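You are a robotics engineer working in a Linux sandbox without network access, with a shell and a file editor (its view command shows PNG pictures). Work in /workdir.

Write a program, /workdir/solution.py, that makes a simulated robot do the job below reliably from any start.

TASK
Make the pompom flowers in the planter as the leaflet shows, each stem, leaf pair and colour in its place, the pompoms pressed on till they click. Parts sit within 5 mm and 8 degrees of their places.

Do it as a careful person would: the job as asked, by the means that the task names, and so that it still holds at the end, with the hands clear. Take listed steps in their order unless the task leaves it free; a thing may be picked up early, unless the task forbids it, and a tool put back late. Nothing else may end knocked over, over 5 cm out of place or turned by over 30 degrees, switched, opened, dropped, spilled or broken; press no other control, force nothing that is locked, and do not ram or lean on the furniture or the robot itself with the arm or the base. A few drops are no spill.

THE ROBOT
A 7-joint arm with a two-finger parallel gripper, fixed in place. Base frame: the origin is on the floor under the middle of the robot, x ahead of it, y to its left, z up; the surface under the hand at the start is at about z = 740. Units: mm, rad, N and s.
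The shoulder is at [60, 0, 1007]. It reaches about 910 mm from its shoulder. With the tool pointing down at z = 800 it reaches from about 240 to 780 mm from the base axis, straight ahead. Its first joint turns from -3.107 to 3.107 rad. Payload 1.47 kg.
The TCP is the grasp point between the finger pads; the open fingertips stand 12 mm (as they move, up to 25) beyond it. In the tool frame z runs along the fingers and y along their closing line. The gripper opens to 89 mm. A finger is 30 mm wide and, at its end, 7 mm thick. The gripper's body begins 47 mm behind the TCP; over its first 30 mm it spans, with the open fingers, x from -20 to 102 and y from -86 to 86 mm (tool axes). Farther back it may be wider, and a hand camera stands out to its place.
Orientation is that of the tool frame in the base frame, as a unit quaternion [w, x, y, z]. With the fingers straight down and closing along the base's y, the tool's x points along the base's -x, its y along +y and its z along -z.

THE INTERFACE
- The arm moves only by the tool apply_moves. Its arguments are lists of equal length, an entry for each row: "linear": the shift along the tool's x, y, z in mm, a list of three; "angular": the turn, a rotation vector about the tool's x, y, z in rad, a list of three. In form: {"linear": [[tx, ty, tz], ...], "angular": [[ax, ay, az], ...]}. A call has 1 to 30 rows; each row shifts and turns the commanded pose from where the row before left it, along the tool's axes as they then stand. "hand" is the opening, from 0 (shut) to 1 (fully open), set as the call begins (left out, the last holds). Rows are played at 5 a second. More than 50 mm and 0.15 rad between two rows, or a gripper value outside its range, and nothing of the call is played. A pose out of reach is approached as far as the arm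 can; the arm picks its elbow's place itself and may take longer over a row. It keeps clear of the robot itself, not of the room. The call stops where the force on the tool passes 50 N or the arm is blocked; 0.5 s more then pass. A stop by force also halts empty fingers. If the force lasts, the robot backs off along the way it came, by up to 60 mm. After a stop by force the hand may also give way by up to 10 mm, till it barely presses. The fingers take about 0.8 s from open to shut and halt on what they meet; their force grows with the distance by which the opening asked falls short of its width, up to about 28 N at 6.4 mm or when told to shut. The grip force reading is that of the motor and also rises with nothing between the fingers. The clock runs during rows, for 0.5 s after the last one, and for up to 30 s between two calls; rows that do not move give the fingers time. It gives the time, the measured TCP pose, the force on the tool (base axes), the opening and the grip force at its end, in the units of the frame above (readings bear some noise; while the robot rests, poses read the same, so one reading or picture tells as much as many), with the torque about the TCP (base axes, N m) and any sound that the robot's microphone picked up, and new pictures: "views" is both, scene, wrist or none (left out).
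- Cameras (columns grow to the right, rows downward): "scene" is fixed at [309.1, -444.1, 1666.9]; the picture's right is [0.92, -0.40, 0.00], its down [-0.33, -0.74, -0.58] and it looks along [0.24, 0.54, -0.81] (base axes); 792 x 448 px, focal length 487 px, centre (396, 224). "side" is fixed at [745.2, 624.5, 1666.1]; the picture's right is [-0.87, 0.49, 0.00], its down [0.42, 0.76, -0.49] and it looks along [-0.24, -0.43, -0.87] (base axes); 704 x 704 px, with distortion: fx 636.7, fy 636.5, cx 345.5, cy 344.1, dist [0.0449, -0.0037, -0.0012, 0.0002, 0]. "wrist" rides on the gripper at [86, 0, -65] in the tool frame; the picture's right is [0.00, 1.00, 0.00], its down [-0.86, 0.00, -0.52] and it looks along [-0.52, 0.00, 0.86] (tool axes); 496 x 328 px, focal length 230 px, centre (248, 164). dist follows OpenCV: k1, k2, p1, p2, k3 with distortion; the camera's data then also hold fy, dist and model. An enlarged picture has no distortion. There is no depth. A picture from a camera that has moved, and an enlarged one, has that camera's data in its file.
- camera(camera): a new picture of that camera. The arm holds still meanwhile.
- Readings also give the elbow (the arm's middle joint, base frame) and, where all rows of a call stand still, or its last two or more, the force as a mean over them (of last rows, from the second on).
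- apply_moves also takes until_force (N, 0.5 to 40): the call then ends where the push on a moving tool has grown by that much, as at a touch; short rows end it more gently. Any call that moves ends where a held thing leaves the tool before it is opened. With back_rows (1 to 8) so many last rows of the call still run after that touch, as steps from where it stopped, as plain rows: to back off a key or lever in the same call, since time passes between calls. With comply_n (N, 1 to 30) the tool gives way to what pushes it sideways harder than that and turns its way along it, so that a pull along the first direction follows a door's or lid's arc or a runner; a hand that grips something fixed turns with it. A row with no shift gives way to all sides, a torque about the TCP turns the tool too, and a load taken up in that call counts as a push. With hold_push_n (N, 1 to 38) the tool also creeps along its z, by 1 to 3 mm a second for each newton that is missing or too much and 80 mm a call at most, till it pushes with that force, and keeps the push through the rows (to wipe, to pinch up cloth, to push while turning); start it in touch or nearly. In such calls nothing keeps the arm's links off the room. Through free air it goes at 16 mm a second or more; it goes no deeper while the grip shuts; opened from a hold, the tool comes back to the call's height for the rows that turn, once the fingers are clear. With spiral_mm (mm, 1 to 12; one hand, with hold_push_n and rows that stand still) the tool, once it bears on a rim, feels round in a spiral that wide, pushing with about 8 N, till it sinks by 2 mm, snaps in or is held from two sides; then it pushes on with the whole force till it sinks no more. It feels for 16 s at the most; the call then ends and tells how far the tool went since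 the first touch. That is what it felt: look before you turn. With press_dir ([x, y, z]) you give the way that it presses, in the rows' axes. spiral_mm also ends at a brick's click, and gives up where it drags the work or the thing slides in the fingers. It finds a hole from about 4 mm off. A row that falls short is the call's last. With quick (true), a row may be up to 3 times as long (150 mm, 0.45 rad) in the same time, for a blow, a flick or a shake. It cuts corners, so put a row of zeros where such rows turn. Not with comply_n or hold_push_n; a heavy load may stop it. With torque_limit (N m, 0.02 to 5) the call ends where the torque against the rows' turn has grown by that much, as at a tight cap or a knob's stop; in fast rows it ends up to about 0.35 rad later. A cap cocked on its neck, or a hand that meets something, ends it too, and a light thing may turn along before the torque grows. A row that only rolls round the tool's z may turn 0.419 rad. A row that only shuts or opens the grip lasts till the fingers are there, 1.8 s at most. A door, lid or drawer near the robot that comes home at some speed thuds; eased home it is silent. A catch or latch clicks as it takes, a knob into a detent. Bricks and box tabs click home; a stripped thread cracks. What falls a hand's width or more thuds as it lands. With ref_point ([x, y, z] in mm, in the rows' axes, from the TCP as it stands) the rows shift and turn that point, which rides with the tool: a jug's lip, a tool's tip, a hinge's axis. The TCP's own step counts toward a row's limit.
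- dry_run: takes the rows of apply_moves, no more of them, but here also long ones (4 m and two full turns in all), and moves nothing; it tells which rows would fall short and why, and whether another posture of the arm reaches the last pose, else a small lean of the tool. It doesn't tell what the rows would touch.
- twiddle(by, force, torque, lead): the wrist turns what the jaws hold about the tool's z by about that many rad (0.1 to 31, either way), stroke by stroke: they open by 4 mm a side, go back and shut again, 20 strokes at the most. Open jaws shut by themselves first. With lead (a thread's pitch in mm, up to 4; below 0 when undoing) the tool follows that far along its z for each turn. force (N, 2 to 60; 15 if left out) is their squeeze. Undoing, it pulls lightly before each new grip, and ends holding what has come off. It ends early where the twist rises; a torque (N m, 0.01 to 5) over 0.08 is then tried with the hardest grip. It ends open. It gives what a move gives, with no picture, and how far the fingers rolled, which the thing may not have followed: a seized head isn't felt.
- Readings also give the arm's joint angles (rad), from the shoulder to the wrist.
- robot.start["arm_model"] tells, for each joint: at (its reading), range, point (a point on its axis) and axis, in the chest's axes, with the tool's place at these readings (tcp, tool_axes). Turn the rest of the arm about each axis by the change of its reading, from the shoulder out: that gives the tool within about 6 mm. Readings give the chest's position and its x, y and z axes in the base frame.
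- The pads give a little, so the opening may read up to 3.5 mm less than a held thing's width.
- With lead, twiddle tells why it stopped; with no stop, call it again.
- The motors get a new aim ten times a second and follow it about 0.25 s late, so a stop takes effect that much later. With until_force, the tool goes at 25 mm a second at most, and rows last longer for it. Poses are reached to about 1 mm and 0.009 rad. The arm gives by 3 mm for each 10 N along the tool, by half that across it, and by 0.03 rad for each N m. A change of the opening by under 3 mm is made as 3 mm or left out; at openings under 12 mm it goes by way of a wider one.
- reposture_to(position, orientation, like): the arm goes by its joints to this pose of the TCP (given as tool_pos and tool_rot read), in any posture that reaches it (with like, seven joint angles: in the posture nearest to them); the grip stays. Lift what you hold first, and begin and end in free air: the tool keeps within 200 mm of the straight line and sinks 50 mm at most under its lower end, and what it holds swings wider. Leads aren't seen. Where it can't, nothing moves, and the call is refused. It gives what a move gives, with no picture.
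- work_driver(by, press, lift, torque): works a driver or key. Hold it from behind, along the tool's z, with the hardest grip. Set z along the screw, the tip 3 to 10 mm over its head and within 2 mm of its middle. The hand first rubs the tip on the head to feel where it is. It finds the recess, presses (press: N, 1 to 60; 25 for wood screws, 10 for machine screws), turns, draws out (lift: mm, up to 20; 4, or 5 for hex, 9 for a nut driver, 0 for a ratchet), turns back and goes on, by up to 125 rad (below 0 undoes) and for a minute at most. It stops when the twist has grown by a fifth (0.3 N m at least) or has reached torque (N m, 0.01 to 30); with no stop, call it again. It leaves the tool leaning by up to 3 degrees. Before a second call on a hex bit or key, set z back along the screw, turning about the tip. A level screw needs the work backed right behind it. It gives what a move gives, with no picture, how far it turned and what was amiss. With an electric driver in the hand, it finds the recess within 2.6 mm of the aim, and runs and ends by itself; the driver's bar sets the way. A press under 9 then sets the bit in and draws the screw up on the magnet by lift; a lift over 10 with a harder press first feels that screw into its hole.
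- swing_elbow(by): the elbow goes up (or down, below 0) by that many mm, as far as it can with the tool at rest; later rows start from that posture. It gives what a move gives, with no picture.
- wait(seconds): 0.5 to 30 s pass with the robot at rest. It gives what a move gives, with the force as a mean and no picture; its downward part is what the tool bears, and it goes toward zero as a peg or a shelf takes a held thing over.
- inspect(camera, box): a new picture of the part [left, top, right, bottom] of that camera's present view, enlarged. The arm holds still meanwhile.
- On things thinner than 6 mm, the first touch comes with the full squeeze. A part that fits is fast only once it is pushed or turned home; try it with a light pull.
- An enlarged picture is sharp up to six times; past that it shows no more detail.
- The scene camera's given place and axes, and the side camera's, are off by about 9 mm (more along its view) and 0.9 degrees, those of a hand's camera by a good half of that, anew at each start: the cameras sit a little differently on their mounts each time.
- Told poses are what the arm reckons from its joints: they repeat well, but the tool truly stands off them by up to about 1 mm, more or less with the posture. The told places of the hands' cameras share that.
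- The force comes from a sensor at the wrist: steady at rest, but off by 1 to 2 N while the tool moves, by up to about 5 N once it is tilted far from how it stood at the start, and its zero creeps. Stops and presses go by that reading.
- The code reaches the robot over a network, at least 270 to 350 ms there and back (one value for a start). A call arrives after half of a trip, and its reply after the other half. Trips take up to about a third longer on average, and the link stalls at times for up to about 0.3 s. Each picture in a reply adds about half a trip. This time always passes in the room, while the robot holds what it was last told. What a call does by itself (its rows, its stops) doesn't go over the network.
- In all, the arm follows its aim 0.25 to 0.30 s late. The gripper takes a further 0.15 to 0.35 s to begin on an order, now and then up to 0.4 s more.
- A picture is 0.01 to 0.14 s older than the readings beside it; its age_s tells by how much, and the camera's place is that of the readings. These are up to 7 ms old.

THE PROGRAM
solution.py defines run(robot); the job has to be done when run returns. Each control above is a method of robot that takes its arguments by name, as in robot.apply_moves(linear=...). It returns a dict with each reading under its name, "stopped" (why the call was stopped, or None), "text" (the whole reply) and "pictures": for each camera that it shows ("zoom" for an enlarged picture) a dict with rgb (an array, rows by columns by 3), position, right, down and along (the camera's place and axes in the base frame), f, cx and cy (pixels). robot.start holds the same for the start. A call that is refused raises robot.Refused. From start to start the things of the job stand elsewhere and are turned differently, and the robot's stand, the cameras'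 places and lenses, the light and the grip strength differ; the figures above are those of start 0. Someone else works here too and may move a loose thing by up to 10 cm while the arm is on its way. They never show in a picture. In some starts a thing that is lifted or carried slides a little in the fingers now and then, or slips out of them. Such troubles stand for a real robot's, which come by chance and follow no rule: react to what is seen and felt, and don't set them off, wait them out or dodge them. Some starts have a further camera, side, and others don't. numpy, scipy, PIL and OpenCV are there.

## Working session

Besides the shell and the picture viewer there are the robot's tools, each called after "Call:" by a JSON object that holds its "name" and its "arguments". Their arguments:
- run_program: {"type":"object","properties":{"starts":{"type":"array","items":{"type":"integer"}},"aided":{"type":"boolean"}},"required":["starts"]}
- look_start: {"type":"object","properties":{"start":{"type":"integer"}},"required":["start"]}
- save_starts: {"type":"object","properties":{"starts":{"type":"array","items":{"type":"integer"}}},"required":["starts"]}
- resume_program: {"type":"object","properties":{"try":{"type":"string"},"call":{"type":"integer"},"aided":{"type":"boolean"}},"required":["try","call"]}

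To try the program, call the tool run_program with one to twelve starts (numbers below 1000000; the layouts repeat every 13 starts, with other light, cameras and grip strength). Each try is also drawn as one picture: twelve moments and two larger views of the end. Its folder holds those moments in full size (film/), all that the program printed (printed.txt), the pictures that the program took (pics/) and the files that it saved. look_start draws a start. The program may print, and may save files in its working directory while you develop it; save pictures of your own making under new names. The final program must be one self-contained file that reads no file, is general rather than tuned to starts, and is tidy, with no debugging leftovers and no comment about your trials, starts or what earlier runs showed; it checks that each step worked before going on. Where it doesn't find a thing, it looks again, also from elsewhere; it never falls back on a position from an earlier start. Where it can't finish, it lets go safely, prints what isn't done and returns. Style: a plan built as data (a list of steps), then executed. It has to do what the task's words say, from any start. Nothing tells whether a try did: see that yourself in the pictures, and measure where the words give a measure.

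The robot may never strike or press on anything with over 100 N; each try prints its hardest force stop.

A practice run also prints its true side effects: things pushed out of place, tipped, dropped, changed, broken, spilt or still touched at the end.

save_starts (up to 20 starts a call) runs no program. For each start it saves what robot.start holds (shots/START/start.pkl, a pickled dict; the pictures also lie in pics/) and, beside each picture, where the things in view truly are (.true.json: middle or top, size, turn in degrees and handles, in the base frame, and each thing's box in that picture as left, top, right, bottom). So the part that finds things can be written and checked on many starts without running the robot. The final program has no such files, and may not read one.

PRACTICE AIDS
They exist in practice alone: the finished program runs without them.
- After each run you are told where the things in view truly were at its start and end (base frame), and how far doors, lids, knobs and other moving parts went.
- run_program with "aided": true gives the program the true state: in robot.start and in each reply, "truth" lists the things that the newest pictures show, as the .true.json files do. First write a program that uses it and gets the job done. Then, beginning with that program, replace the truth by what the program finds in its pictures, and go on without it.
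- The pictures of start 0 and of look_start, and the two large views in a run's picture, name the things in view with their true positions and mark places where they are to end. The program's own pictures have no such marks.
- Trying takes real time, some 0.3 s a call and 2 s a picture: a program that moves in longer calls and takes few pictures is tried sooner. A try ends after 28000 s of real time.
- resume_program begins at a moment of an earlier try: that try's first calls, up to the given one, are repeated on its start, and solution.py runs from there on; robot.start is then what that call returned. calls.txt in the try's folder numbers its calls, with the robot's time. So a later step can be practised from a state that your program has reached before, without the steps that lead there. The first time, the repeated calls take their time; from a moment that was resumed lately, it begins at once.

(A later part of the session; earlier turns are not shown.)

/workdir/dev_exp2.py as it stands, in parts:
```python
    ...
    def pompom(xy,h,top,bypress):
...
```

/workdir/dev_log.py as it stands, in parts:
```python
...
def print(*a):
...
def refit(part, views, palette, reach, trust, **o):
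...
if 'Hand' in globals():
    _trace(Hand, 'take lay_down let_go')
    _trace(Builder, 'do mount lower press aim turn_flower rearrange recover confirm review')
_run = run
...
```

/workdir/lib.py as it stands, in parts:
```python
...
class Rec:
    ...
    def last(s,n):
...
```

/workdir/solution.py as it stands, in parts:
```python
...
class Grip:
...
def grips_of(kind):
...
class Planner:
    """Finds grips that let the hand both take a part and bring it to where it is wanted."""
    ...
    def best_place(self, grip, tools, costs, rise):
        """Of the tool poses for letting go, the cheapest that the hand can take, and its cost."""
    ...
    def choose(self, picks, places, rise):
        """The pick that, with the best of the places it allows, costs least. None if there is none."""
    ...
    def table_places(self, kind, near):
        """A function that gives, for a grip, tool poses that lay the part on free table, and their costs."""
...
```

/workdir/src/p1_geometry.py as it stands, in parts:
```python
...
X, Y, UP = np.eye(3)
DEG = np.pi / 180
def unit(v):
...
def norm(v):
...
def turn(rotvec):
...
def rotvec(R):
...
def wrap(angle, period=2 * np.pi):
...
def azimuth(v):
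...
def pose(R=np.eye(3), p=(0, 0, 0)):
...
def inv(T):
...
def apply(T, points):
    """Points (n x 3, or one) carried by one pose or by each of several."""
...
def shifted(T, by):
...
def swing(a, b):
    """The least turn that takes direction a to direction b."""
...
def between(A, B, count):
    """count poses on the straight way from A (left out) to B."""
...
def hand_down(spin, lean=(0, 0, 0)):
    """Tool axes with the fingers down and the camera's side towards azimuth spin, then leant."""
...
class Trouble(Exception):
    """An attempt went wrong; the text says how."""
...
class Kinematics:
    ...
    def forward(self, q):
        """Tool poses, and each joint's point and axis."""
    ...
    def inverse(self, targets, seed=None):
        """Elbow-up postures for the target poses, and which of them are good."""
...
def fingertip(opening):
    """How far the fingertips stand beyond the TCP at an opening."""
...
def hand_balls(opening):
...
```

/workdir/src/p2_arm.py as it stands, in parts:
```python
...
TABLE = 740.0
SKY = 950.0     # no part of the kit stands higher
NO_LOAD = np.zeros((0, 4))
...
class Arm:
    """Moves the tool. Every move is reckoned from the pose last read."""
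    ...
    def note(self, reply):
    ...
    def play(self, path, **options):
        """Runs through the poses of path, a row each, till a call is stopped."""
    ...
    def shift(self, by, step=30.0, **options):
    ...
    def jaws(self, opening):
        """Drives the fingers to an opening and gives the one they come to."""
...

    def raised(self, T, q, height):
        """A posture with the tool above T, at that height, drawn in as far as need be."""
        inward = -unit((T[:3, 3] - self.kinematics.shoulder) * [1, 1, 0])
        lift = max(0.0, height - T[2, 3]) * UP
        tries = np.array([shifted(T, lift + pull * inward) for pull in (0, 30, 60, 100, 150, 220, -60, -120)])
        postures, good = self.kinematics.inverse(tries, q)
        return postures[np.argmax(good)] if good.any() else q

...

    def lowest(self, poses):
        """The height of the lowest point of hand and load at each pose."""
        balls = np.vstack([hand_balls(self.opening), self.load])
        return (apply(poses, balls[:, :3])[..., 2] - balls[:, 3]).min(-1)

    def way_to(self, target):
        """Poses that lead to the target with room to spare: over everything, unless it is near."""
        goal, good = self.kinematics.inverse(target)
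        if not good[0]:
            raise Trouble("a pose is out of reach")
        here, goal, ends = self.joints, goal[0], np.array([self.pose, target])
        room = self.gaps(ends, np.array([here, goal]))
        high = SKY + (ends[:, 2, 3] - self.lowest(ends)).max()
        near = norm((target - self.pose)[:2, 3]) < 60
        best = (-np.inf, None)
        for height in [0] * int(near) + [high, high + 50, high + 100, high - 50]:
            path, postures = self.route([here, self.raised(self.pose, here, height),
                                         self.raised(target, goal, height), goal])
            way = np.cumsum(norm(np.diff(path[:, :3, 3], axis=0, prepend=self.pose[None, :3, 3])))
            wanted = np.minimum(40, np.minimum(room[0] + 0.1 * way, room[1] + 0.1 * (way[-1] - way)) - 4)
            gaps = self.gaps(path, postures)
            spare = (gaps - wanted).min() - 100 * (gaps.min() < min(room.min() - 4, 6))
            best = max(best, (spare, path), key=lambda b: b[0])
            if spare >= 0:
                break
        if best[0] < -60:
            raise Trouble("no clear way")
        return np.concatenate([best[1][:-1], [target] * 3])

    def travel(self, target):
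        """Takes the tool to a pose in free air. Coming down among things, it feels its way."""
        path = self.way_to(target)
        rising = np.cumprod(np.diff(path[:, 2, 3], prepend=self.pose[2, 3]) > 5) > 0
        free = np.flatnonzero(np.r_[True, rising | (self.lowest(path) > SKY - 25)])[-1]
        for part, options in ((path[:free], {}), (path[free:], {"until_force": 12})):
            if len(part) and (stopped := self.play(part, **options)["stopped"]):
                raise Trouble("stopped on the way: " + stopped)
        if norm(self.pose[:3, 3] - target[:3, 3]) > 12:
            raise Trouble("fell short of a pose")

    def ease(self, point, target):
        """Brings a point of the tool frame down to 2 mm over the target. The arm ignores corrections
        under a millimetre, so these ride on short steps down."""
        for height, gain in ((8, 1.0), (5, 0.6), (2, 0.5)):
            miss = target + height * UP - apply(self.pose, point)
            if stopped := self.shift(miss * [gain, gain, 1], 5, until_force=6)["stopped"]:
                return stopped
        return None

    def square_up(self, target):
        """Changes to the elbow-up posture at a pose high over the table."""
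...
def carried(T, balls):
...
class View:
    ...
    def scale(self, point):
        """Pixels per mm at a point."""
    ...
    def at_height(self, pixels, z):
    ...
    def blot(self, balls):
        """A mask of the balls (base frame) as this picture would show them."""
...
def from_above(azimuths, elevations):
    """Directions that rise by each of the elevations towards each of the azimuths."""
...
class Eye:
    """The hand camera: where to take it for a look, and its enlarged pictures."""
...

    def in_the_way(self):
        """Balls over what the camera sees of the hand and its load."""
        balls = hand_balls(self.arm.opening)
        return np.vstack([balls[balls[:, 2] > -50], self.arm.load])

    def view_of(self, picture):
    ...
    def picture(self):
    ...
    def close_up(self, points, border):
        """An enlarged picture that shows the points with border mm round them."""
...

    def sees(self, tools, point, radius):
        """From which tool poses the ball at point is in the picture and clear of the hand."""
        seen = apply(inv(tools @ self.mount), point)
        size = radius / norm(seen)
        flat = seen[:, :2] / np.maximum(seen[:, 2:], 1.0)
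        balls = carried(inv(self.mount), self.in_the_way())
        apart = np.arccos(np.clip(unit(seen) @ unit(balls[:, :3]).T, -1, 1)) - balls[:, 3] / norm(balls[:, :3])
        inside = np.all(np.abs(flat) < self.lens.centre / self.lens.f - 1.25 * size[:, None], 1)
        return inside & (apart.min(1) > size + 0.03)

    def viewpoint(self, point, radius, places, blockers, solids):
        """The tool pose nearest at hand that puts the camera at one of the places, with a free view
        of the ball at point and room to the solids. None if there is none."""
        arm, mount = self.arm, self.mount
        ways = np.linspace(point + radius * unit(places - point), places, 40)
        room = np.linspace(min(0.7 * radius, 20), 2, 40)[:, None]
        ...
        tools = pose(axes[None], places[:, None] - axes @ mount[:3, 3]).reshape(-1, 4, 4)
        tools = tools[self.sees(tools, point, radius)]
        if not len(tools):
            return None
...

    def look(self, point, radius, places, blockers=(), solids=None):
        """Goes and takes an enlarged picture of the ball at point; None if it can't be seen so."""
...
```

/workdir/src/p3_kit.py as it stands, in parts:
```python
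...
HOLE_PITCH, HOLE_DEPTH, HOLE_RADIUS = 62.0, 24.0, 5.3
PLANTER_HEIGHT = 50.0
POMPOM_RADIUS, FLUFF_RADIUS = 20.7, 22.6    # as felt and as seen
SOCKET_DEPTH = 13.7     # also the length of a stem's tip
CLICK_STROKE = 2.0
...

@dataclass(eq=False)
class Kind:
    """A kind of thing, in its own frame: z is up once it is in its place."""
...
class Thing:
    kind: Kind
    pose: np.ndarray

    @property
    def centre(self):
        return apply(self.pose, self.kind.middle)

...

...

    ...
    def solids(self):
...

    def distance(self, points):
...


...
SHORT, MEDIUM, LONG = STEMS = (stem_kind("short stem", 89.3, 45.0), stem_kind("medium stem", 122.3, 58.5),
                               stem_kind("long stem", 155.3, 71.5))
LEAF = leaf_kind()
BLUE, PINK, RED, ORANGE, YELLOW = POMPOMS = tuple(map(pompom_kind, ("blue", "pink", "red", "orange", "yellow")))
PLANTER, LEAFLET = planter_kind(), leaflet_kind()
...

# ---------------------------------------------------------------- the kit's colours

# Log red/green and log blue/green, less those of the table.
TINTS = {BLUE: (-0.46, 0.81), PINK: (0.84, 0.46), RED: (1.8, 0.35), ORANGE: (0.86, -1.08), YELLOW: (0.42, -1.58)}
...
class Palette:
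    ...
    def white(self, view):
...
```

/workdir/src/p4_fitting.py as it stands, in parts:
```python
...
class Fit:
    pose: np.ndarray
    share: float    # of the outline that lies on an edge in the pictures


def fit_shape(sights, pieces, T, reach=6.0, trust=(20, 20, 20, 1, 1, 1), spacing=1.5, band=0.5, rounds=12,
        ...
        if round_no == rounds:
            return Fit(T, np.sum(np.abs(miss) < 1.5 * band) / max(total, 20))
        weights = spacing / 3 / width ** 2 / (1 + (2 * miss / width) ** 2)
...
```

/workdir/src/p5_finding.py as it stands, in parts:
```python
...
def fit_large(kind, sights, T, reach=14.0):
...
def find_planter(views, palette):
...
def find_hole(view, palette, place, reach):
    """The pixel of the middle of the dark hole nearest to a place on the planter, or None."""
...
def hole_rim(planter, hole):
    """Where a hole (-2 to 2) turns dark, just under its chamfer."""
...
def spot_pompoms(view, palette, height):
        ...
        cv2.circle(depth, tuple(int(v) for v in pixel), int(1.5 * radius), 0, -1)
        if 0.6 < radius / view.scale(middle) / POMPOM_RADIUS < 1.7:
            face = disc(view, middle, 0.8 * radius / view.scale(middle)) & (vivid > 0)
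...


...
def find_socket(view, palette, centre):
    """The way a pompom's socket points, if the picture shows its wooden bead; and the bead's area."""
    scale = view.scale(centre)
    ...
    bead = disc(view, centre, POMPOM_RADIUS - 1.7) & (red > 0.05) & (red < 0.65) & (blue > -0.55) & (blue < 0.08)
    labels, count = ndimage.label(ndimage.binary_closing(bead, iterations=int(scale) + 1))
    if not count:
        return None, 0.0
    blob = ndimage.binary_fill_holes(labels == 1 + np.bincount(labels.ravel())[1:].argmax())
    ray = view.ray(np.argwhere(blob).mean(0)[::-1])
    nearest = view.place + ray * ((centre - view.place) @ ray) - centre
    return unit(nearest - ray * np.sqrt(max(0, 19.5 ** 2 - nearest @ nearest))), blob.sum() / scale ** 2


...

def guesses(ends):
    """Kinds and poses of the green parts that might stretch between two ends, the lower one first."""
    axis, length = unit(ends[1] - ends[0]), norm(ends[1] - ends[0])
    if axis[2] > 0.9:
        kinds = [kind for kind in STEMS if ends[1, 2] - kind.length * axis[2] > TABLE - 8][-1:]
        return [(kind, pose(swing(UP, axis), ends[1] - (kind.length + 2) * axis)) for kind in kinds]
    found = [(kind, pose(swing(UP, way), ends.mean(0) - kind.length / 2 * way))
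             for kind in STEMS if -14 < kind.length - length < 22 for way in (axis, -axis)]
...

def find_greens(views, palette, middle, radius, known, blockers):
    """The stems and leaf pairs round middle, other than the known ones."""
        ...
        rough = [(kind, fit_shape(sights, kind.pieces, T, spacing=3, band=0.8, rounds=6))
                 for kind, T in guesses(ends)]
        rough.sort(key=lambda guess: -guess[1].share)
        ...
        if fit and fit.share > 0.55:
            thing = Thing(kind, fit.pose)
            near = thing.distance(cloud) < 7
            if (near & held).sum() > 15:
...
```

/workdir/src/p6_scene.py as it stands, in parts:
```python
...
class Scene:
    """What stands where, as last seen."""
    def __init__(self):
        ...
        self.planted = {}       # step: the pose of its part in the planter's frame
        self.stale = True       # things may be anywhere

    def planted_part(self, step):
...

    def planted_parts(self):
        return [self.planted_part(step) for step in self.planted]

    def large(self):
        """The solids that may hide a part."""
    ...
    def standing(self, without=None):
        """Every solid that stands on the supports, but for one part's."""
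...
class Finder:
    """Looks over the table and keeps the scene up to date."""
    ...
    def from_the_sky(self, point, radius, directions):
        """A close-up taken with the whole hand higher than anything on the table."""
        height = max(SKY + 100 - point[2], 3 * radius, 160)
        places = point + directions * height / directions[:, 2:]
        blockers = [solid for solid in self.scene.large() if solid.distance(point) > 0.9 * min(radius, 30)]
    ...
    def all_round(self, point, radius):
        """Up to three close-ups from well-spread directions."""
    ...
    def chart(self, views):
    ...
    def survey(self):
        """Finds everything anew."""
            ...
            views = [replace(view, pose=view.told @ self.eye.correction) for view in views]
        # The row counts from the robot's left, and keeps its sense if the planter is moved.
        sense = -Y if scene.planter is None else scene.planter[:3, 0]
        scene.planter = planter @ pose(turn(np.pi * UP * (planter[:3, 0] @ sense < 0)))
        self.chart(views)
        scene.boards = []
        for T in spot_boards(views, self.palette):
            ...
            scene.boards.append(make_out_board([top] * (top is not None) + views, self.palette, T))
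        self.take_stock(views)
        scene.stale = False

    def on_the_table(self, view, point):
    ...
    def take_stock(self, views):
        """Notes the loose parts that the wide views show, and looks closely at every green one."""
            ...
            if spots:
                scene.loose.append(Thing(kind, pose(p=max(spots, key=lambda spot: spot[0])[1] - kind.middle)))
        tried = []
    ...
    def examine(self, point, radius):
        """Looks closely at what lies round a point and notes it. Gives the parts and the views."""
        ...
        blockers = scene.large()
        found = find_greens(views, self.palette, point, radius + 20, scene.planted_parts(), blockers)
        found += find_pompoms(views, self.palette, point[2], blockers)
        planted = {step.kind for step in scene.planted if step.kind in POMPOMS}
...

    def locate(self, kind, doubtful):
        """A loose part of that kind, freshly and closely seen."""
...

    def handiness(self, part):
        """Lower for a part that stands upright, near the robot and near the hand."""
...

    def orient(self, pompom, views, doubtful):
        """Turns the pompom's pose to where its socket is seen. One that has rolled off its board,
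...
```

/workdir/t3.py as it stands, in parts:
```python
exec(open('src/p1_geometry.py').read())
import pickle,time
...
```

```bash
cd /workdir; python - <<'EOF'
def edit(p,a,b,new):
    s=open(p).read(); i=s.index(a); j=s.index(b,i) if b else len(s); open(p,'w').write(s[:i]+new+s[j:])
def sub(p,a,b):
    s=open(p).read(); assert s.count(a)==1,(p,a,s.count(a)); open(p,'w').write(s.replace(a,b))
P='src/p2_arm.py'
edit(P,'    def raised(self','    def ease(self','''    def lowest(self, poses):
        """The height of the lowest point of hand and load at each pose."""
        balls = np.vstack([hand_balls(self.opening), self.load])
        return (apply(poses, balls[:, :3])[..., 2] - balls[:, 3]).min(-1)

    def climb(self, T, q, height):
        """Poses and postures from T straight up to that height, drawing in as far as need be."""
        inward = -unit((T[:3, 3] - self.kinematics.shoulder) * [1, 1, 0])
        lift = max(0.0, height - T[2, 3]) * UP
        tops = np.array([shifted(T, lift + pull * inward) for pull in (0, 30, 60, 100, 150, 220, -60, -120)])
        postures, good = self.kinematics.inverse(tops, q)
        top, posture = (tops[good.argmax()], postures[good.argmax()]) if good.any() else (T, q)
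        rows = int(norm((top - T)[:3, 3]) / 30 + 0.9)
        return np.concatenate([T[None], between(T, top, max(rows, 1))[:rows]]), np.linspace(q, posture, rows + 1)

    def crossing(self, a, b):
        """Poses and postures, a row apart, between two postures on the straight way in joint space."""
        probe = self.kinematics.forward(np.linspace(a, b, 13))[0]
        steps = inv(probe[:-1]) @ probe[1:]
        rows = 12 * max(norm(steps[:, :3, 3]).max() / 40, norm(rotvec(steps[:, :3, :3])).max() / 0.125)
        postures = np.linspace(a, b, int(rows) + 3)[1:-1]
        return self.kinematics.forward(postures)[0], postures

    def way_to(self, target):
        """Poses that lead to the target with room to spare: over everything, unless it is near."""
        goal, good = self.kinematics.inverse(target)
        if not good[0]:
            raise Trouble("a pose is out of reach")
        here, goal = self.kinematics.inverse(self.pose, self.joints)[0][0], goal[0]
        ends = np.array([self.pose, target])
        room = self.gaps(ends, np.array([here, goal]))
        high = SKY + (ends[:, 2, 3] - self.lowest(ends)).max()
        near = norm((target - self.pose)[:2, 3]) < 60 and np.abs(goal - here)[6] < 0.8
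        best = (-np.inf, None)
        for height in [ends[:, 2, 3].max()] * int(near) + [high, high + 50, high + 100, high - 50]:
            up, down = self.climb(self.pose, here, height), self.climb(target, goal, height)
            legs = zip(up, self.crossing(up[1][-1], down[1][-1]), down)
            path, postures = (np.concatenate([first[1:], middle, last[::-1]]) for first, middle, last in legs)
            way = np.cumsum(norm(np.diff(path[:, :3, 3], axis=0, prepend=self.pose[None, :3, 3])))
            wanted = np.minimum(40, np.minimum(room[0] + 0.1 * way, room[1] + 0.1 * (way[-1] - way)) - 4)
            gaps = self.gaps(path, postures)
            spare = (gaps - wanted).min() - 100 * (gaps.min() < min(room.min() - 4, 6))
            best = max(best, (spare, path), key=lambda b: b[0])
            if spare >= 0:
                break
        if best[0] < -60:
            raise Trouble("no clear way")
        return np.concatenate([best[1], [target] * 2])

    def raise_elbow(self):
        """Left to itself the elbow drifts aside, towards the things in the room."""
        upright = self.kinematics.inverse(self.pose)[0][0]
        elbows = self.kinematics.forward([self.joints, upright])[1][:, 3]
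        if norm(elbows[0] - elbows[1]) > 70 and elbows[0, 2] < elbows[1, 2] - 8:
            self.note(self.robot.swing_elbow(by=float(elbows[1, 2] - elbows[0, 2])))

    def travel(self, target):
        """Takes the tool to a pose in free air. Coming down among things, it feels its way."""
        path = self.way_to(target)
        rising = np.cumprod(np.diff(path[:, 2, 3], prepend=self.pose[2, 3]) > 15) > 0
        free = np.flatnonzero(np.r_[True, rising | (self.lowest(path) > SKY - 25)])[-1]
        for part, options in ((path[:free], {}), (path[free:], {"until_force": 12})):
            if len(part):
                self.raise_elbow()
                if stopped := self.play(part, **options)["stopped"]:
                    raise Trouble("stopped on the way: " + stopped)
        if norm(self.pose[:3, 3] - target[:3, 3]) > 12:
            raise Trouble("fell short of a pose")

''')
sub(P,'''    def in_the_way(self):
        """Balls over what the camera sees of the hand and its load."""
        balls = hand_balls(self.arm.opening)
        return np.vstack([balls[balls[:, 2] > -50], self.arm.load])
''','''    def in_the_way(self):
        return np.vstack([balls_in_view(self.arm.opening), self.arm.load])
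''')
sub(P,'''    def sees(self, tools, point, radius):
        """From which tool poses the ball at point is in the picture and clear of the hand."""
        seen = apply(inv(tools @ self.mount), point)''','''    def sees(self, points, radius, balls):
        """Which of the points are in the picture and clear of the balls (all in the tool frame)."""
        seen = apply(inv(self.mount), points)''')
sub(P,"balls = carried(inv(self.mount), self.in_the_way())","balls = carried(inv(self.mount), balls)")
sub(P,"tools = tools[self.sees(tools, point, radius)]","tools = tools[self.sees(apply(inv(tools), point), radius, self.in_the_way())]")
sub('src/p1_geometry.py','''@dataclass
class Solid:''','''def balls_in_view(opening):
    """Those of the hand's balls that its camera may see."""
    balls = hand_balls(opening)
    return balls[balls[:, 2] > -50]


@dataclass
class Solid:''')
P='src/p4_fitting.py'
sub(P,"    share: float    # of the outline that lies on an edge in the pictures\n","    share: float    # of the outline in view that lies on an edge in the pictures\n    length: float   # of the outline in view\n")
sub(P,"/ max(total, 20))","/ max(total, 20), total * spacing)")
P='src/p5_finding.py'
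sub(P,"radius / view.scale(middle) / POMPOM_RADIUS < 1.7","radius / view.scale(middle) / FLUFF_RADIUS < 1.6")
sub(P,'''def guesses(ends):
    """Kinds and poses of the green parts that might stretch between two ends, the lower one first."""''','''def guesses(ends, floor):
    """Kinds and poses of the green parts that might stretch between two ends, the lower one first.
    An upright stem there would stand on floor."""''')
sub(P,'''        kinds = [kind for kind in STEMS if ends[1, 2] - kind.length * axis[2] > TABLE - 8][-1:]
        return [(kind, pose(swing(UP, axis), ends[1] - (kind.length + 2) * axis)) for kind in kinds]
''','''        foot = ends[1] - axis * (ends[1, 2] - floor) / axis[2]
        return [(kind, pose(swing(UP, axis), foot)) for kind in STEMS if abs(norm(ends[1] - foot) - kind.length) < 17]
''')
sub(P,"def find_greens(views, palette, middle, radius, known, blockers):","def find_greens(views, palette, middle, radius, known, blockers, floor):")
sub(P,"for kind, T in guesses(ends)]","for kind, T in guesses(ends, floor(ends[0]))]")
sub(P,'''            thing = Thing(kind, fit.pose)
''','''            thing = settled(Thing(kind, fit.pose), floor(fit.pose[:3, 3]))
''')
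sub(P,'''def find_greens(''','''def settled(part, floor):
    """A part that stands about upright on the floor does so exactly; only a stem may lean in its hole."""
    foot, axis = part.pose[:3, 3], part.pose[:3, 2]
    if part.kind is LEAF and part.tilt < 7 * DEG and abs(foot[2] - floor) < 3:
        return Thing(LEAF, pose(swing(axis, UP) @ part.pose[:3, :3], [*part.centre[:2], floor]))
    if part.kind in STEMS and part.tilt < 10 * DEG and abs(foot[2] - floor) < 8:
        return Thing(part.kind, shifted(part.pose, (floor - foot[2]) * axis))
    return part


def find_greens(''')
P='src/p6_scene.py'
sub(P,'''        self.stale = True       # things may be anywhere
''','''        self.upright = {}       # kind of pompom: whether it was last put down upright
        self.stale = True       # things may be anywhere
''')
sub(P,'''    def planted_parts(self):
        return [self.planted_part(step) for step in self.planted]
''','''    def planted_parts(self, but=None):
        return [self.planted_part(step) for step in self.planted if step is not but]

    def floor(self, point):
        """The height on which an upright part stands at a point: table, board or a hole's bottom."""
        spot = np.r_[point[:2], TABLE + 3]
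        if Thing(PLANTER, self.planter).distance(spot) < 0:
            return TABLE + PLANTER_HEIGHT - HOLE_DEPTH
        return TABLE + 6 * any(board.solids[0].distance(spot) < 4 for board in self.boards)
''')
sub(P,"        height = max(SKY + 100 - point[2], 3 * radius, 160)\n","""        overhang = max(25, self.arm.load[:, 2].max(initial=0))
        height = max(SKY + 75 + overhang - point[2], 3 * radius, 160)
""")
sub(P,'''        # The row counts from the robot's left, and keeps its sense if the planter is moved.
        sense = -Y if scene.planter is None else scene.planter[:3, 0]
        scene.planter = planter @ pose(turn(np.pi * UP * (planter[:3, 0] @ sense < 0)))
        self.chart(views)
''','''        self.note_planter(planter)
        self.chart(views)
''')
sub(P,'''        self.take_stock(views)
        scene.stale = False
''','''        self.check_row()
        self.take_stock(views)
        scene.stale = False

    def note_planter(self, planter):
        """The row counts from the robot's left, and keeps its sense if the planter is moved."""
        sense = -Y if self.scene.planter is None else self.scene.planter[:3, 0]
        self.scene.planter = planter @ pose(turn(np.pi * UP * (planter[:3, 0] @ sense < 0)))

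    def planter_in_place(self, view):
        planter = self.scene.planter
        fit = fit_large(PLANTER, [(view, self.palette.white(view))], planter, 8)
        return fit.share > 0.55 and norm(apply(fit.pose, PLANTER.points) - apply(planter, PLANTER.points)).max() < 6

    def find_planter_again(self):
        """Looks for the planter round where it stood. The hand may be holding a part."""
        views, near = [], self.scene.planter[:3, 3]
        for way in (90, 270):
            directions = from_above((way + np.array([-60, -30, 0, 30, 60])) * DEG, [65 * DEG, 80 * DEG])
            if self.from_the_sky(near, 100, directions):
                views.append(self.eye.picture())
        planter = find_planter(views, self.palette) if views else None
        if planter is None:
            raise Trouble("the planter isn't seen")
        self.note_planter(planter)

    def inspect(self, step, views):
        """Notes how the step's part sits at its place, if the views show it there."""
        scene, kind = self.scene, step.kind
        place = scene.planter @ step.place
        blockers = scene.large() + [solid for part in scene.planted_parts(but=step) for solid in part.solids]
        trust = (1.5, 1.5, 1.5, 0.03, 0.03, 1e-5) if kind in STEMS else (2.5, 2.5, 2, 0.04, 0.04, 0.2)
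        for yaw in (0, 20, -20, 40, -40, 60, -60, 80, -80) if kind is LEAF else (0,):
            guess = Thing(kind, place @ pose(turn(yaw * DEG * UP)))
            fit = refit(guess, views, self.palette, 5, trust, frame=pose(p=place[:3, 3]), blockers=blockers)
            if fit.share > 0.55 and norm(Thing(kind, fit.pose).centre - guess.centre) < 8:
                scene.planted[step] = inv(scene.planter) @ fit.pose
                return True
        return False

    def check_row(self):
        """Looks whether all that was planted is there, and forgets what isn't."""
        scene = self.scene
        views = self.all_round(scene.planter[:3, 3] + 60 * UP, 150) if scene.planted else []
        for step in reversed(list(scene.planted)):
            carries = step.kind in STEMS and sum(other.hole == step.hole for other in scene.planted) > 1
            if not (carries or self.inspect(step, views)
                    or self.inspect(step, self.all_round(scene.planted_part(step).centre, step.kind.radius + 15))):
                del scene.planted[step]
''')
sub(P,"scene.planted_parts(), blockers)\n","scene.planted_parts(), blockers, scene.floor)\n")
edit(P,'    def locate(self','    def handiness','''    def locate(self, kind):
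        """A loose part of that kind, freshly and closely seen. If it isn't where it was noted,
        other things may have been moved too."""
        scene = self.scene
        for _ in range(4):
            surveyed = scene.stale
            if surveyed:
                self.survey()
            known = [part for part in scene.loose if part.kind is kind]
            if known:
                guess = min(known, key=self.handiness)
                found, views = self.examine(guess.centre, kind.radius + (30 if kind in STEMS else 40))
                found = [part for part in found if part.kind is kind]
                part = min(found, key=lambda part: norm(part.centre - guess.centre), default=None)
                if part and (surveyed or norm(part.centre - guess.centre) < guess.doubt):
                    if kind in POMPOMS:
                        self.orient(part, views)
                    return part
            scene.stale = True
        raise Trouble(f"no {kind.name} is found")

''')
edit(P,'    def orient(self',None,'''    def orient(self, pompom, views):
        """Turns the pompom's pose to where its socket is. One that may have rolled is also looked at
        from low down; a socket that isn't seen is on a side that can't be seen, else underneath."""
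        scene, centre = self.scene, pompom.centre
        sockets = [socket for view in views if (socket := find_socket(view, self.palette, centre)) is not None]
        if not sockets and scene.upright.get(pompom.kind, scene.floor(centre) > TABLE):
            return
        ways, looked, blockers = np.arange(0, 360, 15) * DEG, [], scene.standing(without=pompom)
        unseen = np.full(len(ways), np.pi)
        for apart, elevation in product((70 * DEG, 40 * DEG), (17 * DEG, 25 * DEG)):
            while not sockets and unseen.max() > apart:
                directions = from_above(ways[unseen > apart], elevation)
                view = self.eye.look(centre, 27, np.vstack([centre + d * directions for d in (190, 280)]), blockers)
                if view is None:
                    break
                unseen = np.minimum(unseen, np.abs(wrap(ways - azimuth(view.place - centre))))
                sockets += [socket] if (socket := find_socket(view, self.palette, centre)) is not None else []
        if not sockets and unseen.max() > 50 * DEG:
            sockets = [from_above(ways[unseen.argmax()], -31 * DEG)[0]]
        if sockets:
            R = swing(-UP, np.sum(sockets, axis=0))
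            pompom.pose = pose(R, centre - R @ pompom.kind.middle)
''')
sub(P,"ways, looked, blockers = np.arange(0, 360, 15) * DEG, [], scene","ways, blockers = np.arange(0, 360, 15) * DEG, scene")
sub(P,"scene.loose.append(Thing(kind, pose(p=max(spots, key=lambda spot: spot[0])[1] - kind.middle)))","scene.loose.append(Thing(kind, pose(p=max(spots, key=lambda spot: spot[0])[1] - kind.middle), 15))")
sub('src/p3_kit.py',"    pose: np.ndarray\n\n    @property\n    def centre","    pose: np.ndarray\n    doubt: float = 6.0  # how far off the pose may be\n\n    @property\n    def centre")
P='src/p5_finding.py'
sub(P,'''if the picture shows its wooden bead; and the bead's area."""''','''if the picture shows its wooden bead; else None."""''')
sub(P,'''    if not count:
        return None, 0.0
    blob = ndimage.binary_fill_holes(labels == 1 + np.bincount(labels.ravel())[1:].argmax())
''','''    blob = ndimage.binary_fill_holes(labels == 1 + np.bincount(labels.ravel(), minlength=2)[1:].argmax())
    if blob.sum() < 15 * scale ** 2:
        return None
''')
sub(P,"labels, count = ndimage.label(ndimage.binary_closing(bead","labels, _ = ndimage.label(ndimage.binary_closing(bead")
sub(P,"nearest @ nearest))), blob.sum() / scale ** 2","nearest @ nearest)))")
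sub('src/p3_kit.py','''

# ---------------------------------------------------------------- the kit's colours''','''

# ---------------------------------------------------------------- the leaflet's plan

@dataclass(eq=False)
class Step:
    """Puts a part in its place. Holes count from -2, at the left end of the row, to 2."""
    kind: Kind
    hole: int
    yaw: float = 0.0    # of a leaf pair: degrees from the row, anticlockwise seen from above

    def __str__(self):
        return f"{self.kind.name} at hole {self.hole + 3}"

    @property
    def stem(self):
        """The step that plants this flower's stem."""
        return next(step for step in PLAN if step.hole == self.hole and step.kind in STEMS)

    @property
    def stroke(self):
        """How far the part goes into its hole, or over its stem's end."""
        stem = self.stem.kind
        return HOLE_DEPTH if self.kind in STEMS else stem.length - stem.shoulder if self.kind is LEAF else SOCKET_DEPTH

    @property
    def place(self):
        """The part's pose in the planter's frame."""
        entry = 0.0 if self.kind in STEMS else self.stem.kind.length - HOLE_DEPTH
        return pose(turn(self.yaw * DEG * UP), [HOLE_PITCH * self.hole, 0, entry - self.stroke])


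PLAN = [
    Step(SHORT, 0),
    Step(MEDIUM, -2), Step(MEDIUM, 2),
    Step(LONG, -1), Step(LONG, 1),
    Step(LEAF, -2, 35), Step(LEAF, 2, 35), Step(LEAF, -1, -35), Step(LEAF, 1, -35),
    Step(BLUE, 0),
    Step(YELLOW, -2), Step(ORANGE, 2),
    Step(PINK, -1), Step(RED, 1),
]


# ---------------------------------------------------------------- the kit's colours''')
EOF
cat > src/p8_hand.py <<'EOF'


# ---------------------------------------------------------------- taking parts and laying them down

RISE = 50.0     # the hand comes to a part, and leaves it, straight up and down by this much


class Hand:
    """Takes parts, watches how they sit in the fingers, and lays them down."""

    def __init__(self, finder, planner):
        self.finder, self.planner = finder, planner
        self.arm, self.eye, self.scene = finder.arm, finder.eye, finder.scene
        self.kind = self.grip = None
        self.felt = None    # the hold as it follows from touches, without the last picture's say

    @property
    def load(self):
        return Thing(self.kind, self.arm.pose @ self.grip.hold)

    @property
    def empty(self):
        return self.kind is None or not -7 < self.arm.opening - self.grip.width < 4

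    def note_hold(self, T):
        """Notes that the load is now at the pose T."""
        self.grip = replace(self.grip, hold=inv(self.arm.pose) @ T)
        self.arm.load = carried(self.grip.hold, self.kind.balls)

    def take(self, part, grip):
        arm = self.arm
        arm.jaws(grip.opening)
        arm.travel(shifted(part.pose @ inv(grip.hold), RISE * UP))
        view = self.eye.close_up(part.points, 12)
        fit = refit(part, [view], self.finder.palette, 4, (2, 2, 0.3, 0.005, 0.005, 0.03), blockers=self.scene.large())
        if fit.length > 40:
            if fit.share < 0.45 or norm(Thing(part.kind, fit.pose).centre - part.centre) > 5:
                raise Trouble(f"the {part.kind.name} isn't where it was")
            part.pose = fit.pose
        goal = (part.pose @ inv(grip.hold))[:3, 3]
        arm.ease(np.zeros(3), goal - 2 * UP)
        if norm(arm.pose[:3, 3] - goal) > 3:
            raise Trouble(f"something is in the way of the {part.kind.name}")
        arm.jaws(0)
        self.kind, self.grip = part.kind, grip
        if self.empty:
            raise Trouble(f"the fingers missed the {part.kind.name}")
        self.note_hold(part.pose)
        self.felt = self.grip.hold
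        self.scene.loose = [other for other in self.scene.loose if norm(other.centre - part.centre) > 8]
        if stopped := arm.shift(RISE * UP, 5, until_force=25)["stopped"]:
            raise Trouble(f"the {part.kind.name} doesn't come up: {stopped}")

    def gauge(self, view):
        """Corrects the hold by a picture of the load, which may have slid in the fingers."""
        arm = self.arm
        view = replace(view, blind=view.blot(carried(arm.pose, balls_in_view(arm.opening))))
        across = unit(np.cross(arm.pose[:3, 1], UP))
        frame = pose(np.array([across, np.cross(UP, across), UP]).T, apply(arm.pose, [0, 0, 10]))
        part = Thing(self.kind, arm.pose @ self.felt)
        fit = refit(part, [view], self.finder.palette, 3, (0.7, 1.5, 1, 0.01, 0.03, 0.02), frame=frame)
        if fit.share < 0.6:
            loose = refit(part, [view], self.finder.palette, 12, (4, 1.5, 6, 0.02, 0.25, 0.05), frame=frame)
            if loose.share > fit.share + 0.1:
                fit, self.felt = loose, inv(arm.pose) @ loose.pose
        if self.empty or fit.share < 0.35:
            raise Trouble(f"the {self.kind.name} isn't seen in the fingers")
        self.note_hold(fit.pose)

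    def let_go(self, rise):
        """Opens the fingers and draws straight up. Gives the part as it was left."""
        part = self.load
        self.arm.jaws(self.grip.width + 14)
        self.kind, self.arm.load = None, NO_LOAD
        if stopped := self.arm.shift(rise * UP, 5, until_force=6)["stopped"]:
            raise Trouble(f"the hand doesn't come free of the {part.kind.name}: {stopped}")
        return part

    def lay_down(self):
        """Lays the load on free table, upright if the grip allows."""
        arm, kind = self.arm, self.kind
        places = self.planner.table_places(kind, self.scene.planter[:3, 3])
        _, tool = self.planner.best_place(self.grip, *places(self.grip), RISE)
        if tool is None:
            raise Trouble(f"no place is found for the {kind.name}")
        arm.travel(shifted(tool, 15 * UP))
        arm.shift(-20 * UP, 1.5, until_force=3)
        part = self.let_go(RISE)
        self.scene.loose.append(replace(part, doubt=np.inf))
        self.scene.upright[kind] = part.tilt < 20 * DEG

    def rearrange(self, part, picks):
        """Lays a part down so that it is handier. A ball can be taken any way round, if need be."""
        places = self.planner.table_places(part.kind, self.scene.planter[:3, 3])
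        grip = self.planner.choose(picks, places, RISE)
        if grip is None and part.kind in POMPOMS and part.tilt > 0.01:
            ball = Thing(part.kind, pose(p=part.centre - part.kind.middle))
            self.rearrange(ball, self.planner.picks(ball, grips_of(ball.kind), RISE, part))
            self.scene.upright[part.kind] = False
        elif grip is None:
            raise Trouble(f"the {part.kind.name} can't be taken where it lies")
        else:
            self.take(part, grip)
            self.lay_down()
EOF
cat > src/p9_build.py <<'EOF'


# ---------------------------------------------------------------- building the flowers

# Where a part that doesn't go in at once is tried next, along the tool's x and y.
FEELING = [(0, 0), (0, 0), (1.6, 0), (-1.6, 0), (0, 1.6), (0, -1.6), (3.2, 0), (-3.2, 0)]


class Builder:
    """Carries out the steps of the plan."""

    def __init__(self, robot):
        self.scene = Scene()
        self.arm = Arm(robot, self.scene.solids)
        self.eye = Eye(self.arm)
        self.finder = Finder(self.eye, self.scene)
        self.planner = Planner(self.arm, self.scene)
        self.hand = Hand(self.finder, self.planner)
        self.clicked = set()

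    def yaw_error(self, step):
        return wrap(azimuth(self.scene.planted[step][:3, 0]) - step.yaw * DEG, np.pi)

    def done(self, step):
        return step in self.scene.planted and (step.kind not in POMPOMS or step in self.clicked)

    def do(self, step):
        if self.scene.stale:
            self.finder.survey()
        if step not in self.scene.planted:
            self.clicked.discard(step)
            self.fetch(step)
            self.mount(step)
        if step.kind in POMPOMS and step not in self.clicked:
            self.press(step)

    def hover_height(self, kind, grip):
        """How high a part so held must stay for the camera to see the place below it; None if none will do."""
        heights = np.array([40, 55, 75, 100.0])
        balls = np.vstack([balls_in_view(grip.width), carried(grip.hold, kind.balls)])
        seen = self.eye.sees(apply(grip.hold, -np.outer(heights, UP)), 1.0, balls)
        return heights[seen.argmax()] if seen.any() else None

    def places(self, step):
        """A function that gives, for a grip, tool poses that put the part in its place, and their costs.
        A leaf pair may be let go a little early; it slides down the rest of the way."""
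        if step.kind is LEAF:
            yaws, lifts = np.array(list(product((0, np.pi), (0.5, 6, 13, 20)))).T
        else:
            yaws, lifts = np.arange(0, 360, 10) * DEG, np.zeros(36)
        poses = self.scene.planter @ step.place @ pose(turn(np.outer(yaws, UP)), np.outer(lifts, UP))
        return lambda grip: (poses @ inv(grip.hold), lifts / 8)

    def fetch(self, step):
        """Takes a part for the step, in a grip that it can be mounted with."""
        kind = step.kind
        for _ in range(5):
            part = self.finder.locate(kind)
            picks = self.planner.picks(part, grips_of(kind), RISE, part)
            fit = [replace(grip, cost=grip.cost + height / 60) for grip in picks
                   if grip.firm and (kind not in POMPOMS or part.tilt < 0.01)
                   and (height := self.hover_height(kind, grip))]
            if grip := self.planner.choose(fit, self.places(step), step.stroke + 40):
                return self.hand.take(part, grip)
            self.hand.rearrange(part, picks)
        raise Trouble(f"the {kind.name} can't be stood up")

    def aim(self, step, view):
        """Where the view shows the hole or the stem's end, and the way up from there; None if it doesn't."""
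        scene, palette = self.scene, self.finder.palette
        if step.kind in STEMS:
            rim = hole_rim(scene.planter, step.hole)
            pixel = find_hole(view, palette, rim, 5)
            return None if pixel is None else (view.at_height(pixel, rim[2]) + 0.8 * UP, UP)
        stem = step.stem.kind
        foot = scene.planter @ step.stem.place
        blockers = scene.large() + [solid for part in scene.planted_parts(but=step.stem) for solid in part.solids]
        fit = refit(Thing(stem, foot), [view], palette, 5, (1.5, 1.5, 0.3, 0.03, 0.03, 1e-5),
                    frame=pose(p=foot[:3, 3]), blockers=blockers)
        return (apply(fit.pose, stem.length * UP), fit.pose[:3, 2]) if fit.share > 0.5 else None

    def line_up(self, step):
        """Holds the part upright over its place. Gives the entry, the way up from it, and how far
        above its place the part is to be let go."""
        arm, hand, scene = self.arm, self.hand, self.scene
        for _ in range(5):
            tools, costs = self.places(step)(hand.grip)
            place = apply(scene.planter, step.place[:3, 3])
            over_it = norm((hand.load.pose[:3, 3] - place)[:2]) < 20
            costs = costs + over_it * 3 * norm(rotvec(tools[:, :3, :3] @ arm.pose[:3, :3].T))
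            _, tool = self.planner.best_place(hand.grip, tools, costs, step.stroke + 40)
            if tool is None:
                raise Trouble(f"the {step.kind.name} can't be brought to its place in this grip")
            lift = (tool @ hand.grip.hold)[2, 3] - place[2]
            if not over_it:
                arm.travel(shifted(tool, (SKY - arm.lowest(tool)) * UP))
                if not self.finder.planter_in_place(self.eye.picture()):
                    self.finder.find_planter_again()
                    continue
            arm.travel(shifted(tool, (step.stroke - lift + (self.hover_height(step.kind, hand.grip) or 55)) * UP))
            view = self.eye.close_up(np.vstack([hand.load.points, place + step.stroke * UP,
                                                hole_rim(scene.planter, step.hole)]), 8)
            hand.gauge(view)
            target = self.aim(step, view)
            if target is None:
                self.finder.find_planter_again()
            elif step.kind in POMPOMS or hand.load.tilt < 1.5 * DEG:
                return *target, lift
        raise Trouble(f"the {step.kind.name} can't be lined up with its place")

    def lower(self, entry, axis, stroke):
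        """Lowers the load onto the entry and on, gently; a part that has gone in gets a firmer push.
        Gives how deep it went."""
        arm, hand = self.arm, self.hand
        arm.ease(hand.grip.hold[:3, 3], entry)
        for force in (4, 10):
            depth = (entry - hand.load.pose[:3, 3]) @ axis
            stopped = arm.shift((depth - stroke) * axis, 2, until_force=force)["stopped"]
            depth = (entry - hand.load.pose[:3, 3]) @ axis
            if hand.empty:
                raise Trouble(f"the {hand.kind.name} slipped out of the fingers")
            if not stopped or not 5 < depth < stroke - 5:
                break
        return depth

    def mount(self, step):
        """Puts the held part in its place, lets go and looks whether it is there."""
        arm, hand, scene, snaps = self.arm, self.hand, self.scene, self.arm.snaps
        for x, y in FEELING:
            entry, axis, lift = self.line_up(step)
            entry = entry + arm.pose[:3, :2] @ [x, y] * [1, 1, 0]
            stroke = step.stroke - lift + 2 * (step.kind in STEMS)
            depth = self.lower(entry, axis, stroke)
            if depth > stroke - 6:
                break
            if depth < 4:
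                hand.felt = inv(arm.pose) @ shifted(arm.pose @ hand.felt, (depth - 0.5) * UP)
            arm.shift((depth + 15) * axis, 3, until_force=8)
        else:
            raise Trouble(f"the {step.kind.name} doesn't go on")
        scene.planted[step] = step.place
        if step.kind in POMPOMS and arm.snaps > snaps:
            self.clicked.add(step)
        hand.let_go(depth + 45)
        self.confirm(step)

    def confirm(self, step):
        part = self.scene.planted_part(step)
        if not self.finder.inspect(step, [self.eye.close_up(part.points, 15)]):
            raise Trouble(f"the {step.kind.name} isn't seen in its place")

    def press(self, step):
        """Presses a pompom down with the shut fingers, each time harder, till it clicks."""
        arm, snaps = self.arm, self.arm.snaps
        top = self.scene.planted_part(step).centre + (POMPOM_RADIUS + CLICK_STROKE) * UP
        tools = pose(hand_down(np.arange(0, 360, 10) * DEG), top + (fingertip(0) + 8) * UP)
        costs = norm(rotvec(tools[:, :3, :3] @ arm.pose[:3, :3].T))
        _, tool = self.planner.best_place(Grip(np.eye(4), 0, 0), tools, costs, 20)
        if tool is None:
            raise Trouble(f"the {step.kind.name} can't be reached from above")
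        arm.jaws(0)
        arm.travel(shifted(tool, 8 * UP))
        arm.ease(fingertip(0) * UP, top + 2 * UP)
        for force in (12, 24, 38):
            if arm.snaps == snaps:
                arm.shift(-(apply(arm.pose, fingertip(0) * UP)[2] - top[2] + 8 + 0.3 * force) * UP, 1, until_force=force)
        arm.shift(60 * UP, 5)
        if arm.snaps == snaps:
            raise Trouble(f"the {step.kind.name} doesn't click")
        self.clicked.add(step)
        self.confirm(step)

    def recover(self, step):
        """Frees the hand after a trouble. The next survey tells whether the step's part got to its place."""
        arm, hand, scene = self.arm, self.hand, self.scene
        if hand.empty:
            hand.kind, arm.load = None, NO_LOAD
            arm.jaws(max(arm.opening, 22))
        arm.shift(np.clip(SKY - arm.lowest(arm.pose), 0, 110) * UP, 5, until_force=10)
        if not hand.empty:
            hand.lay_down()
        scene.upright[step.kind] = False
        scene.planted.setdefault(step, step.place)
        scene.stale = True


def run(robot):
    builder = Builder(robot)
    arm = builder.arm
    arm.square_up(pose(hand_down(np.pi / 2 * np.sign(-arm.joints[6])), [480, arm.pose[1, 3] / 2, SKY + 110]))
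    for step in PLAN:
        for _ in range(3):
            try:
                builder.do(step)
                break
            except Trouble as trouble:
                print(f"{step}: {trouble}")
                builder.recover(step)
        else:
            return
    builder.finder.check_row()
    print([round(builder.yaw_error(step) / DEG, 1) for step in builder.scene.planted if step.kind is LEAF], len(builder.scene.planted))
EOF
cat > mk.sh <<'EOF'
#!/bin/bash
# mk.sh [dev files]: builds solution.py
cd /workdir; cat src/p*.py "$@" > solution.py; python -c "import solution" && python -m pyflakes solution.py 2>/dev/null | head
EOF
chmod +x mk.sh; sed -i "s/_trace(Hand, 'take lay_down let_go')/_trace(Hand, 'take lay_down rearrange')/; s/'do mount lower press aim turn_flower rearrange recover confirm review'/'do lower press aim turn_flower recover review'/" dev_log.py; ./mk.sh dev_log.py
```

```text
(no output)
```

Call:
{"name": "run_program", "arguments": {"starts": [0,3], "aided": true}}

```text
start 0: the program ran to its end; ended at 1694 s after 758 calls; force stops 0; side effects: none; picture: runs/017_start0/film.png
truly, at the start (base frame, mm): wooden planter middle [526.0, 86.0, 765.0], turned 122.0 degrees; medium stem middle [562.0, 318.0, 807.0], turned -94.0 degrees; leaf pair middle [743.0, 449.0, 756.0], turned 7.0 degrees; long stem middle [729.0, 307.0, 823.0], turned -94.0 degrees; leaf pair middle [692.0, 344.0, 756.0], turned -2.0 degrees; short stem middle [674.0, 310.0, 790.0], turned -94.0 degrees; long stem middle [506.0, 322.0, 823.0], turned -94.0 degrees; leaf pair middle [665.0, 450.0, 756.0], turned -125.0 degrees; medium stem middle [618.0, 314.0, 807.0], turned -94.0 degrees; leaf pair middle [532.0, 475.0, 756.0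], turned 65.0 degrees; pompom head middle [628.0, -302.0, 766.0], turned -179.0 degrees; pompom head middle [493.0, -206.0, 766.0], turned -6.0 degrees; pompom head middle [570.0, -257.0, 766.0], turned 18.0 degrees; pompom head middle [663.0, -205.0, 766.0], turned 95.0 degrees; pompom head middle [707.0, -302.0, 766.0], turned -151.0 degrees; stem board middle [622.0, 374.0, 754.0], turned -94.0 degrees
truly, at the end (base frame, mm): wooden planter middle [526.0, 86.0, 765.0], turned 122.0 degrees; medium stem middle [460.0, 191.0, 827.0], turned -106.0 degrees; leaf pair middle [559.0, 34.0, 848.0], turned -93.0 degrees; long stem middle [559.0, 34.0, 843.0], turned -120.0 degrees; leaf pair middle [592.0, -19.0, 834.0], turned 164.0 degrees; short stem middle [526.0, 86.0, 810.0], turned -107.0 degrees; long stem middle [493.0, 139.0, 843.0], turned -105.0 degrees; leaf pair middle [493.0, 139.0, 847.0], turned -93.0 degrees; medium stem middle [592.0, -19.0, 827.0], turned -116.0 degrees; leaf pair middle [459.0, 191.0, 834.0], turned -23.0 degrees; pompom head middle [332.0, 385.0, 760.0], turned -118.0 degrees; pompom head middle [493.0, -206.0, 766.0], turned -6.0 degrees; pompom head middle [526.0, 86.0, 862.0], turned 40.0 degrees; pompom head middle [663.0, -205.0, 766.0], turned 95.0 degrees; pompom head middle [707.0, -302.0, 766.0], turned -151.0 degrees; stem board middle [620.0, 376.0, 754.0], turned -94.0 degrees
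216 leaf pair at hole 1: the leaf pair isn't where it was
510 yellow pompom at hole 1: the yellow pompom can't be lined up with its place
630 yellow pompom at hole 1: the yellow pompom can't be lined up with its place
751 yellow pompom at hole 1: the yellow pompom can't be lined up with its place
calls 758 pics 262 sim 1694 real 1080 cpu 66

start 3: the program ran to its end; ended at 1742 s after 775 calls; force stops 0; side effects: none; picture: runs/017_start3/film.png
truly, at the start (base frame, mm): wooden planter middle [568.0, 73.0, 765.0], turned -12.0 degrees; medium stem middle [550.0, 351.0, 807.0], turned -90.0 degrees; leaf pair middle [738.0, 425.0, 756.0], turned -155.0 degrees; long stem middle [718.0, 352.0, 823.0], turned -90.0 degrees; leaf pair middle [574.0, 509.0, 756.0], turned -101.0 degrees; short stem middle [662.0, 352.0, 790.0], turned -90.0 degrees; long stem middle [494.0, 351.0, 823.0], turned -90.0 degrees; leaf pair middle [601.0, 425.0, 756.0], turned 86.0 degrees; medium stem middle [606.0, 351.0, 807.0], turned -90.0 degrees; leaf pair middle [506.0, 496.0, 756.0], turned 91.0 degrees; pompom head middle [604.0, -79.0, 766.0], turned -136.0 degrees; pompom head middle [495.0, -158.0, 766.0], turned 93.0 degrees; pompom head middle [590.0, -208.0, 766.0], turned 106.0 degrees; pompom head middle [693.0, -106.0, 766.0], turned 180.0 degrees; pompom head middle [728.0, -229.0, 766.0], turned -101.0 degrees
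truly, at the end (base frame, mm): wooden planter middle [568.0, 73.0, 765.0], turned -12.0 degrees; medium stem middle [447.0, 99.0, 827.0], turned -109.0 degrees; leaf pair middle [507.0, 86.0, 847.0], turned 131.0 degrees; long stem middle [507.0, 86.0, 843.0], turned -106.0 degrees; leaf pair middle [629.0, 60.0, 848.0], turned -47.0 degrees; short stem middle [568.0, 73.0, 810.0], turned -111.0 degrees; long stem middle [629.0, 60.0, 843.0], turned -125.0 degrees; leaf pair middle [447.0, 99.0, 834.0], turned 15.0 degrees; medium stem middle [689.0, 47.0, 827.0], turned -114.0 degrees; leaf pair middle [689.0, 47.0, 834.0], turned 32.0 degrees; pompom head middle [316.0, 396.0, 761.0], turned 149.0 degrees; pompom head middle [495.0, -158.0, 766.0], turned 93.0 degrees; pompom head middle [568.0, 73.0, 862.0], turned 133.0 degrees; pompom head middle [693.0, -106.0, 766.0], turned 180.0 degrees; pompom head middle [728.0, -229.0, 766.0], turned -101.0 degrees; stem board middle [605.0, 412.0, 754.0], turned -90.0 degrees
212 leaf pair at hole 1: the leaf pair isn't where it was
508 yellow pompom at hole 1: the yellow pompom can't be lined up with its place
627 yellow pompom at hole 1: the yellow pompom can't be lined up with its place
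768 yellow pompom at hole 1: the yellow pompom can't be lined up with its place
calls 775 pics 263 sim 1742 real 1090 cpu 67
```

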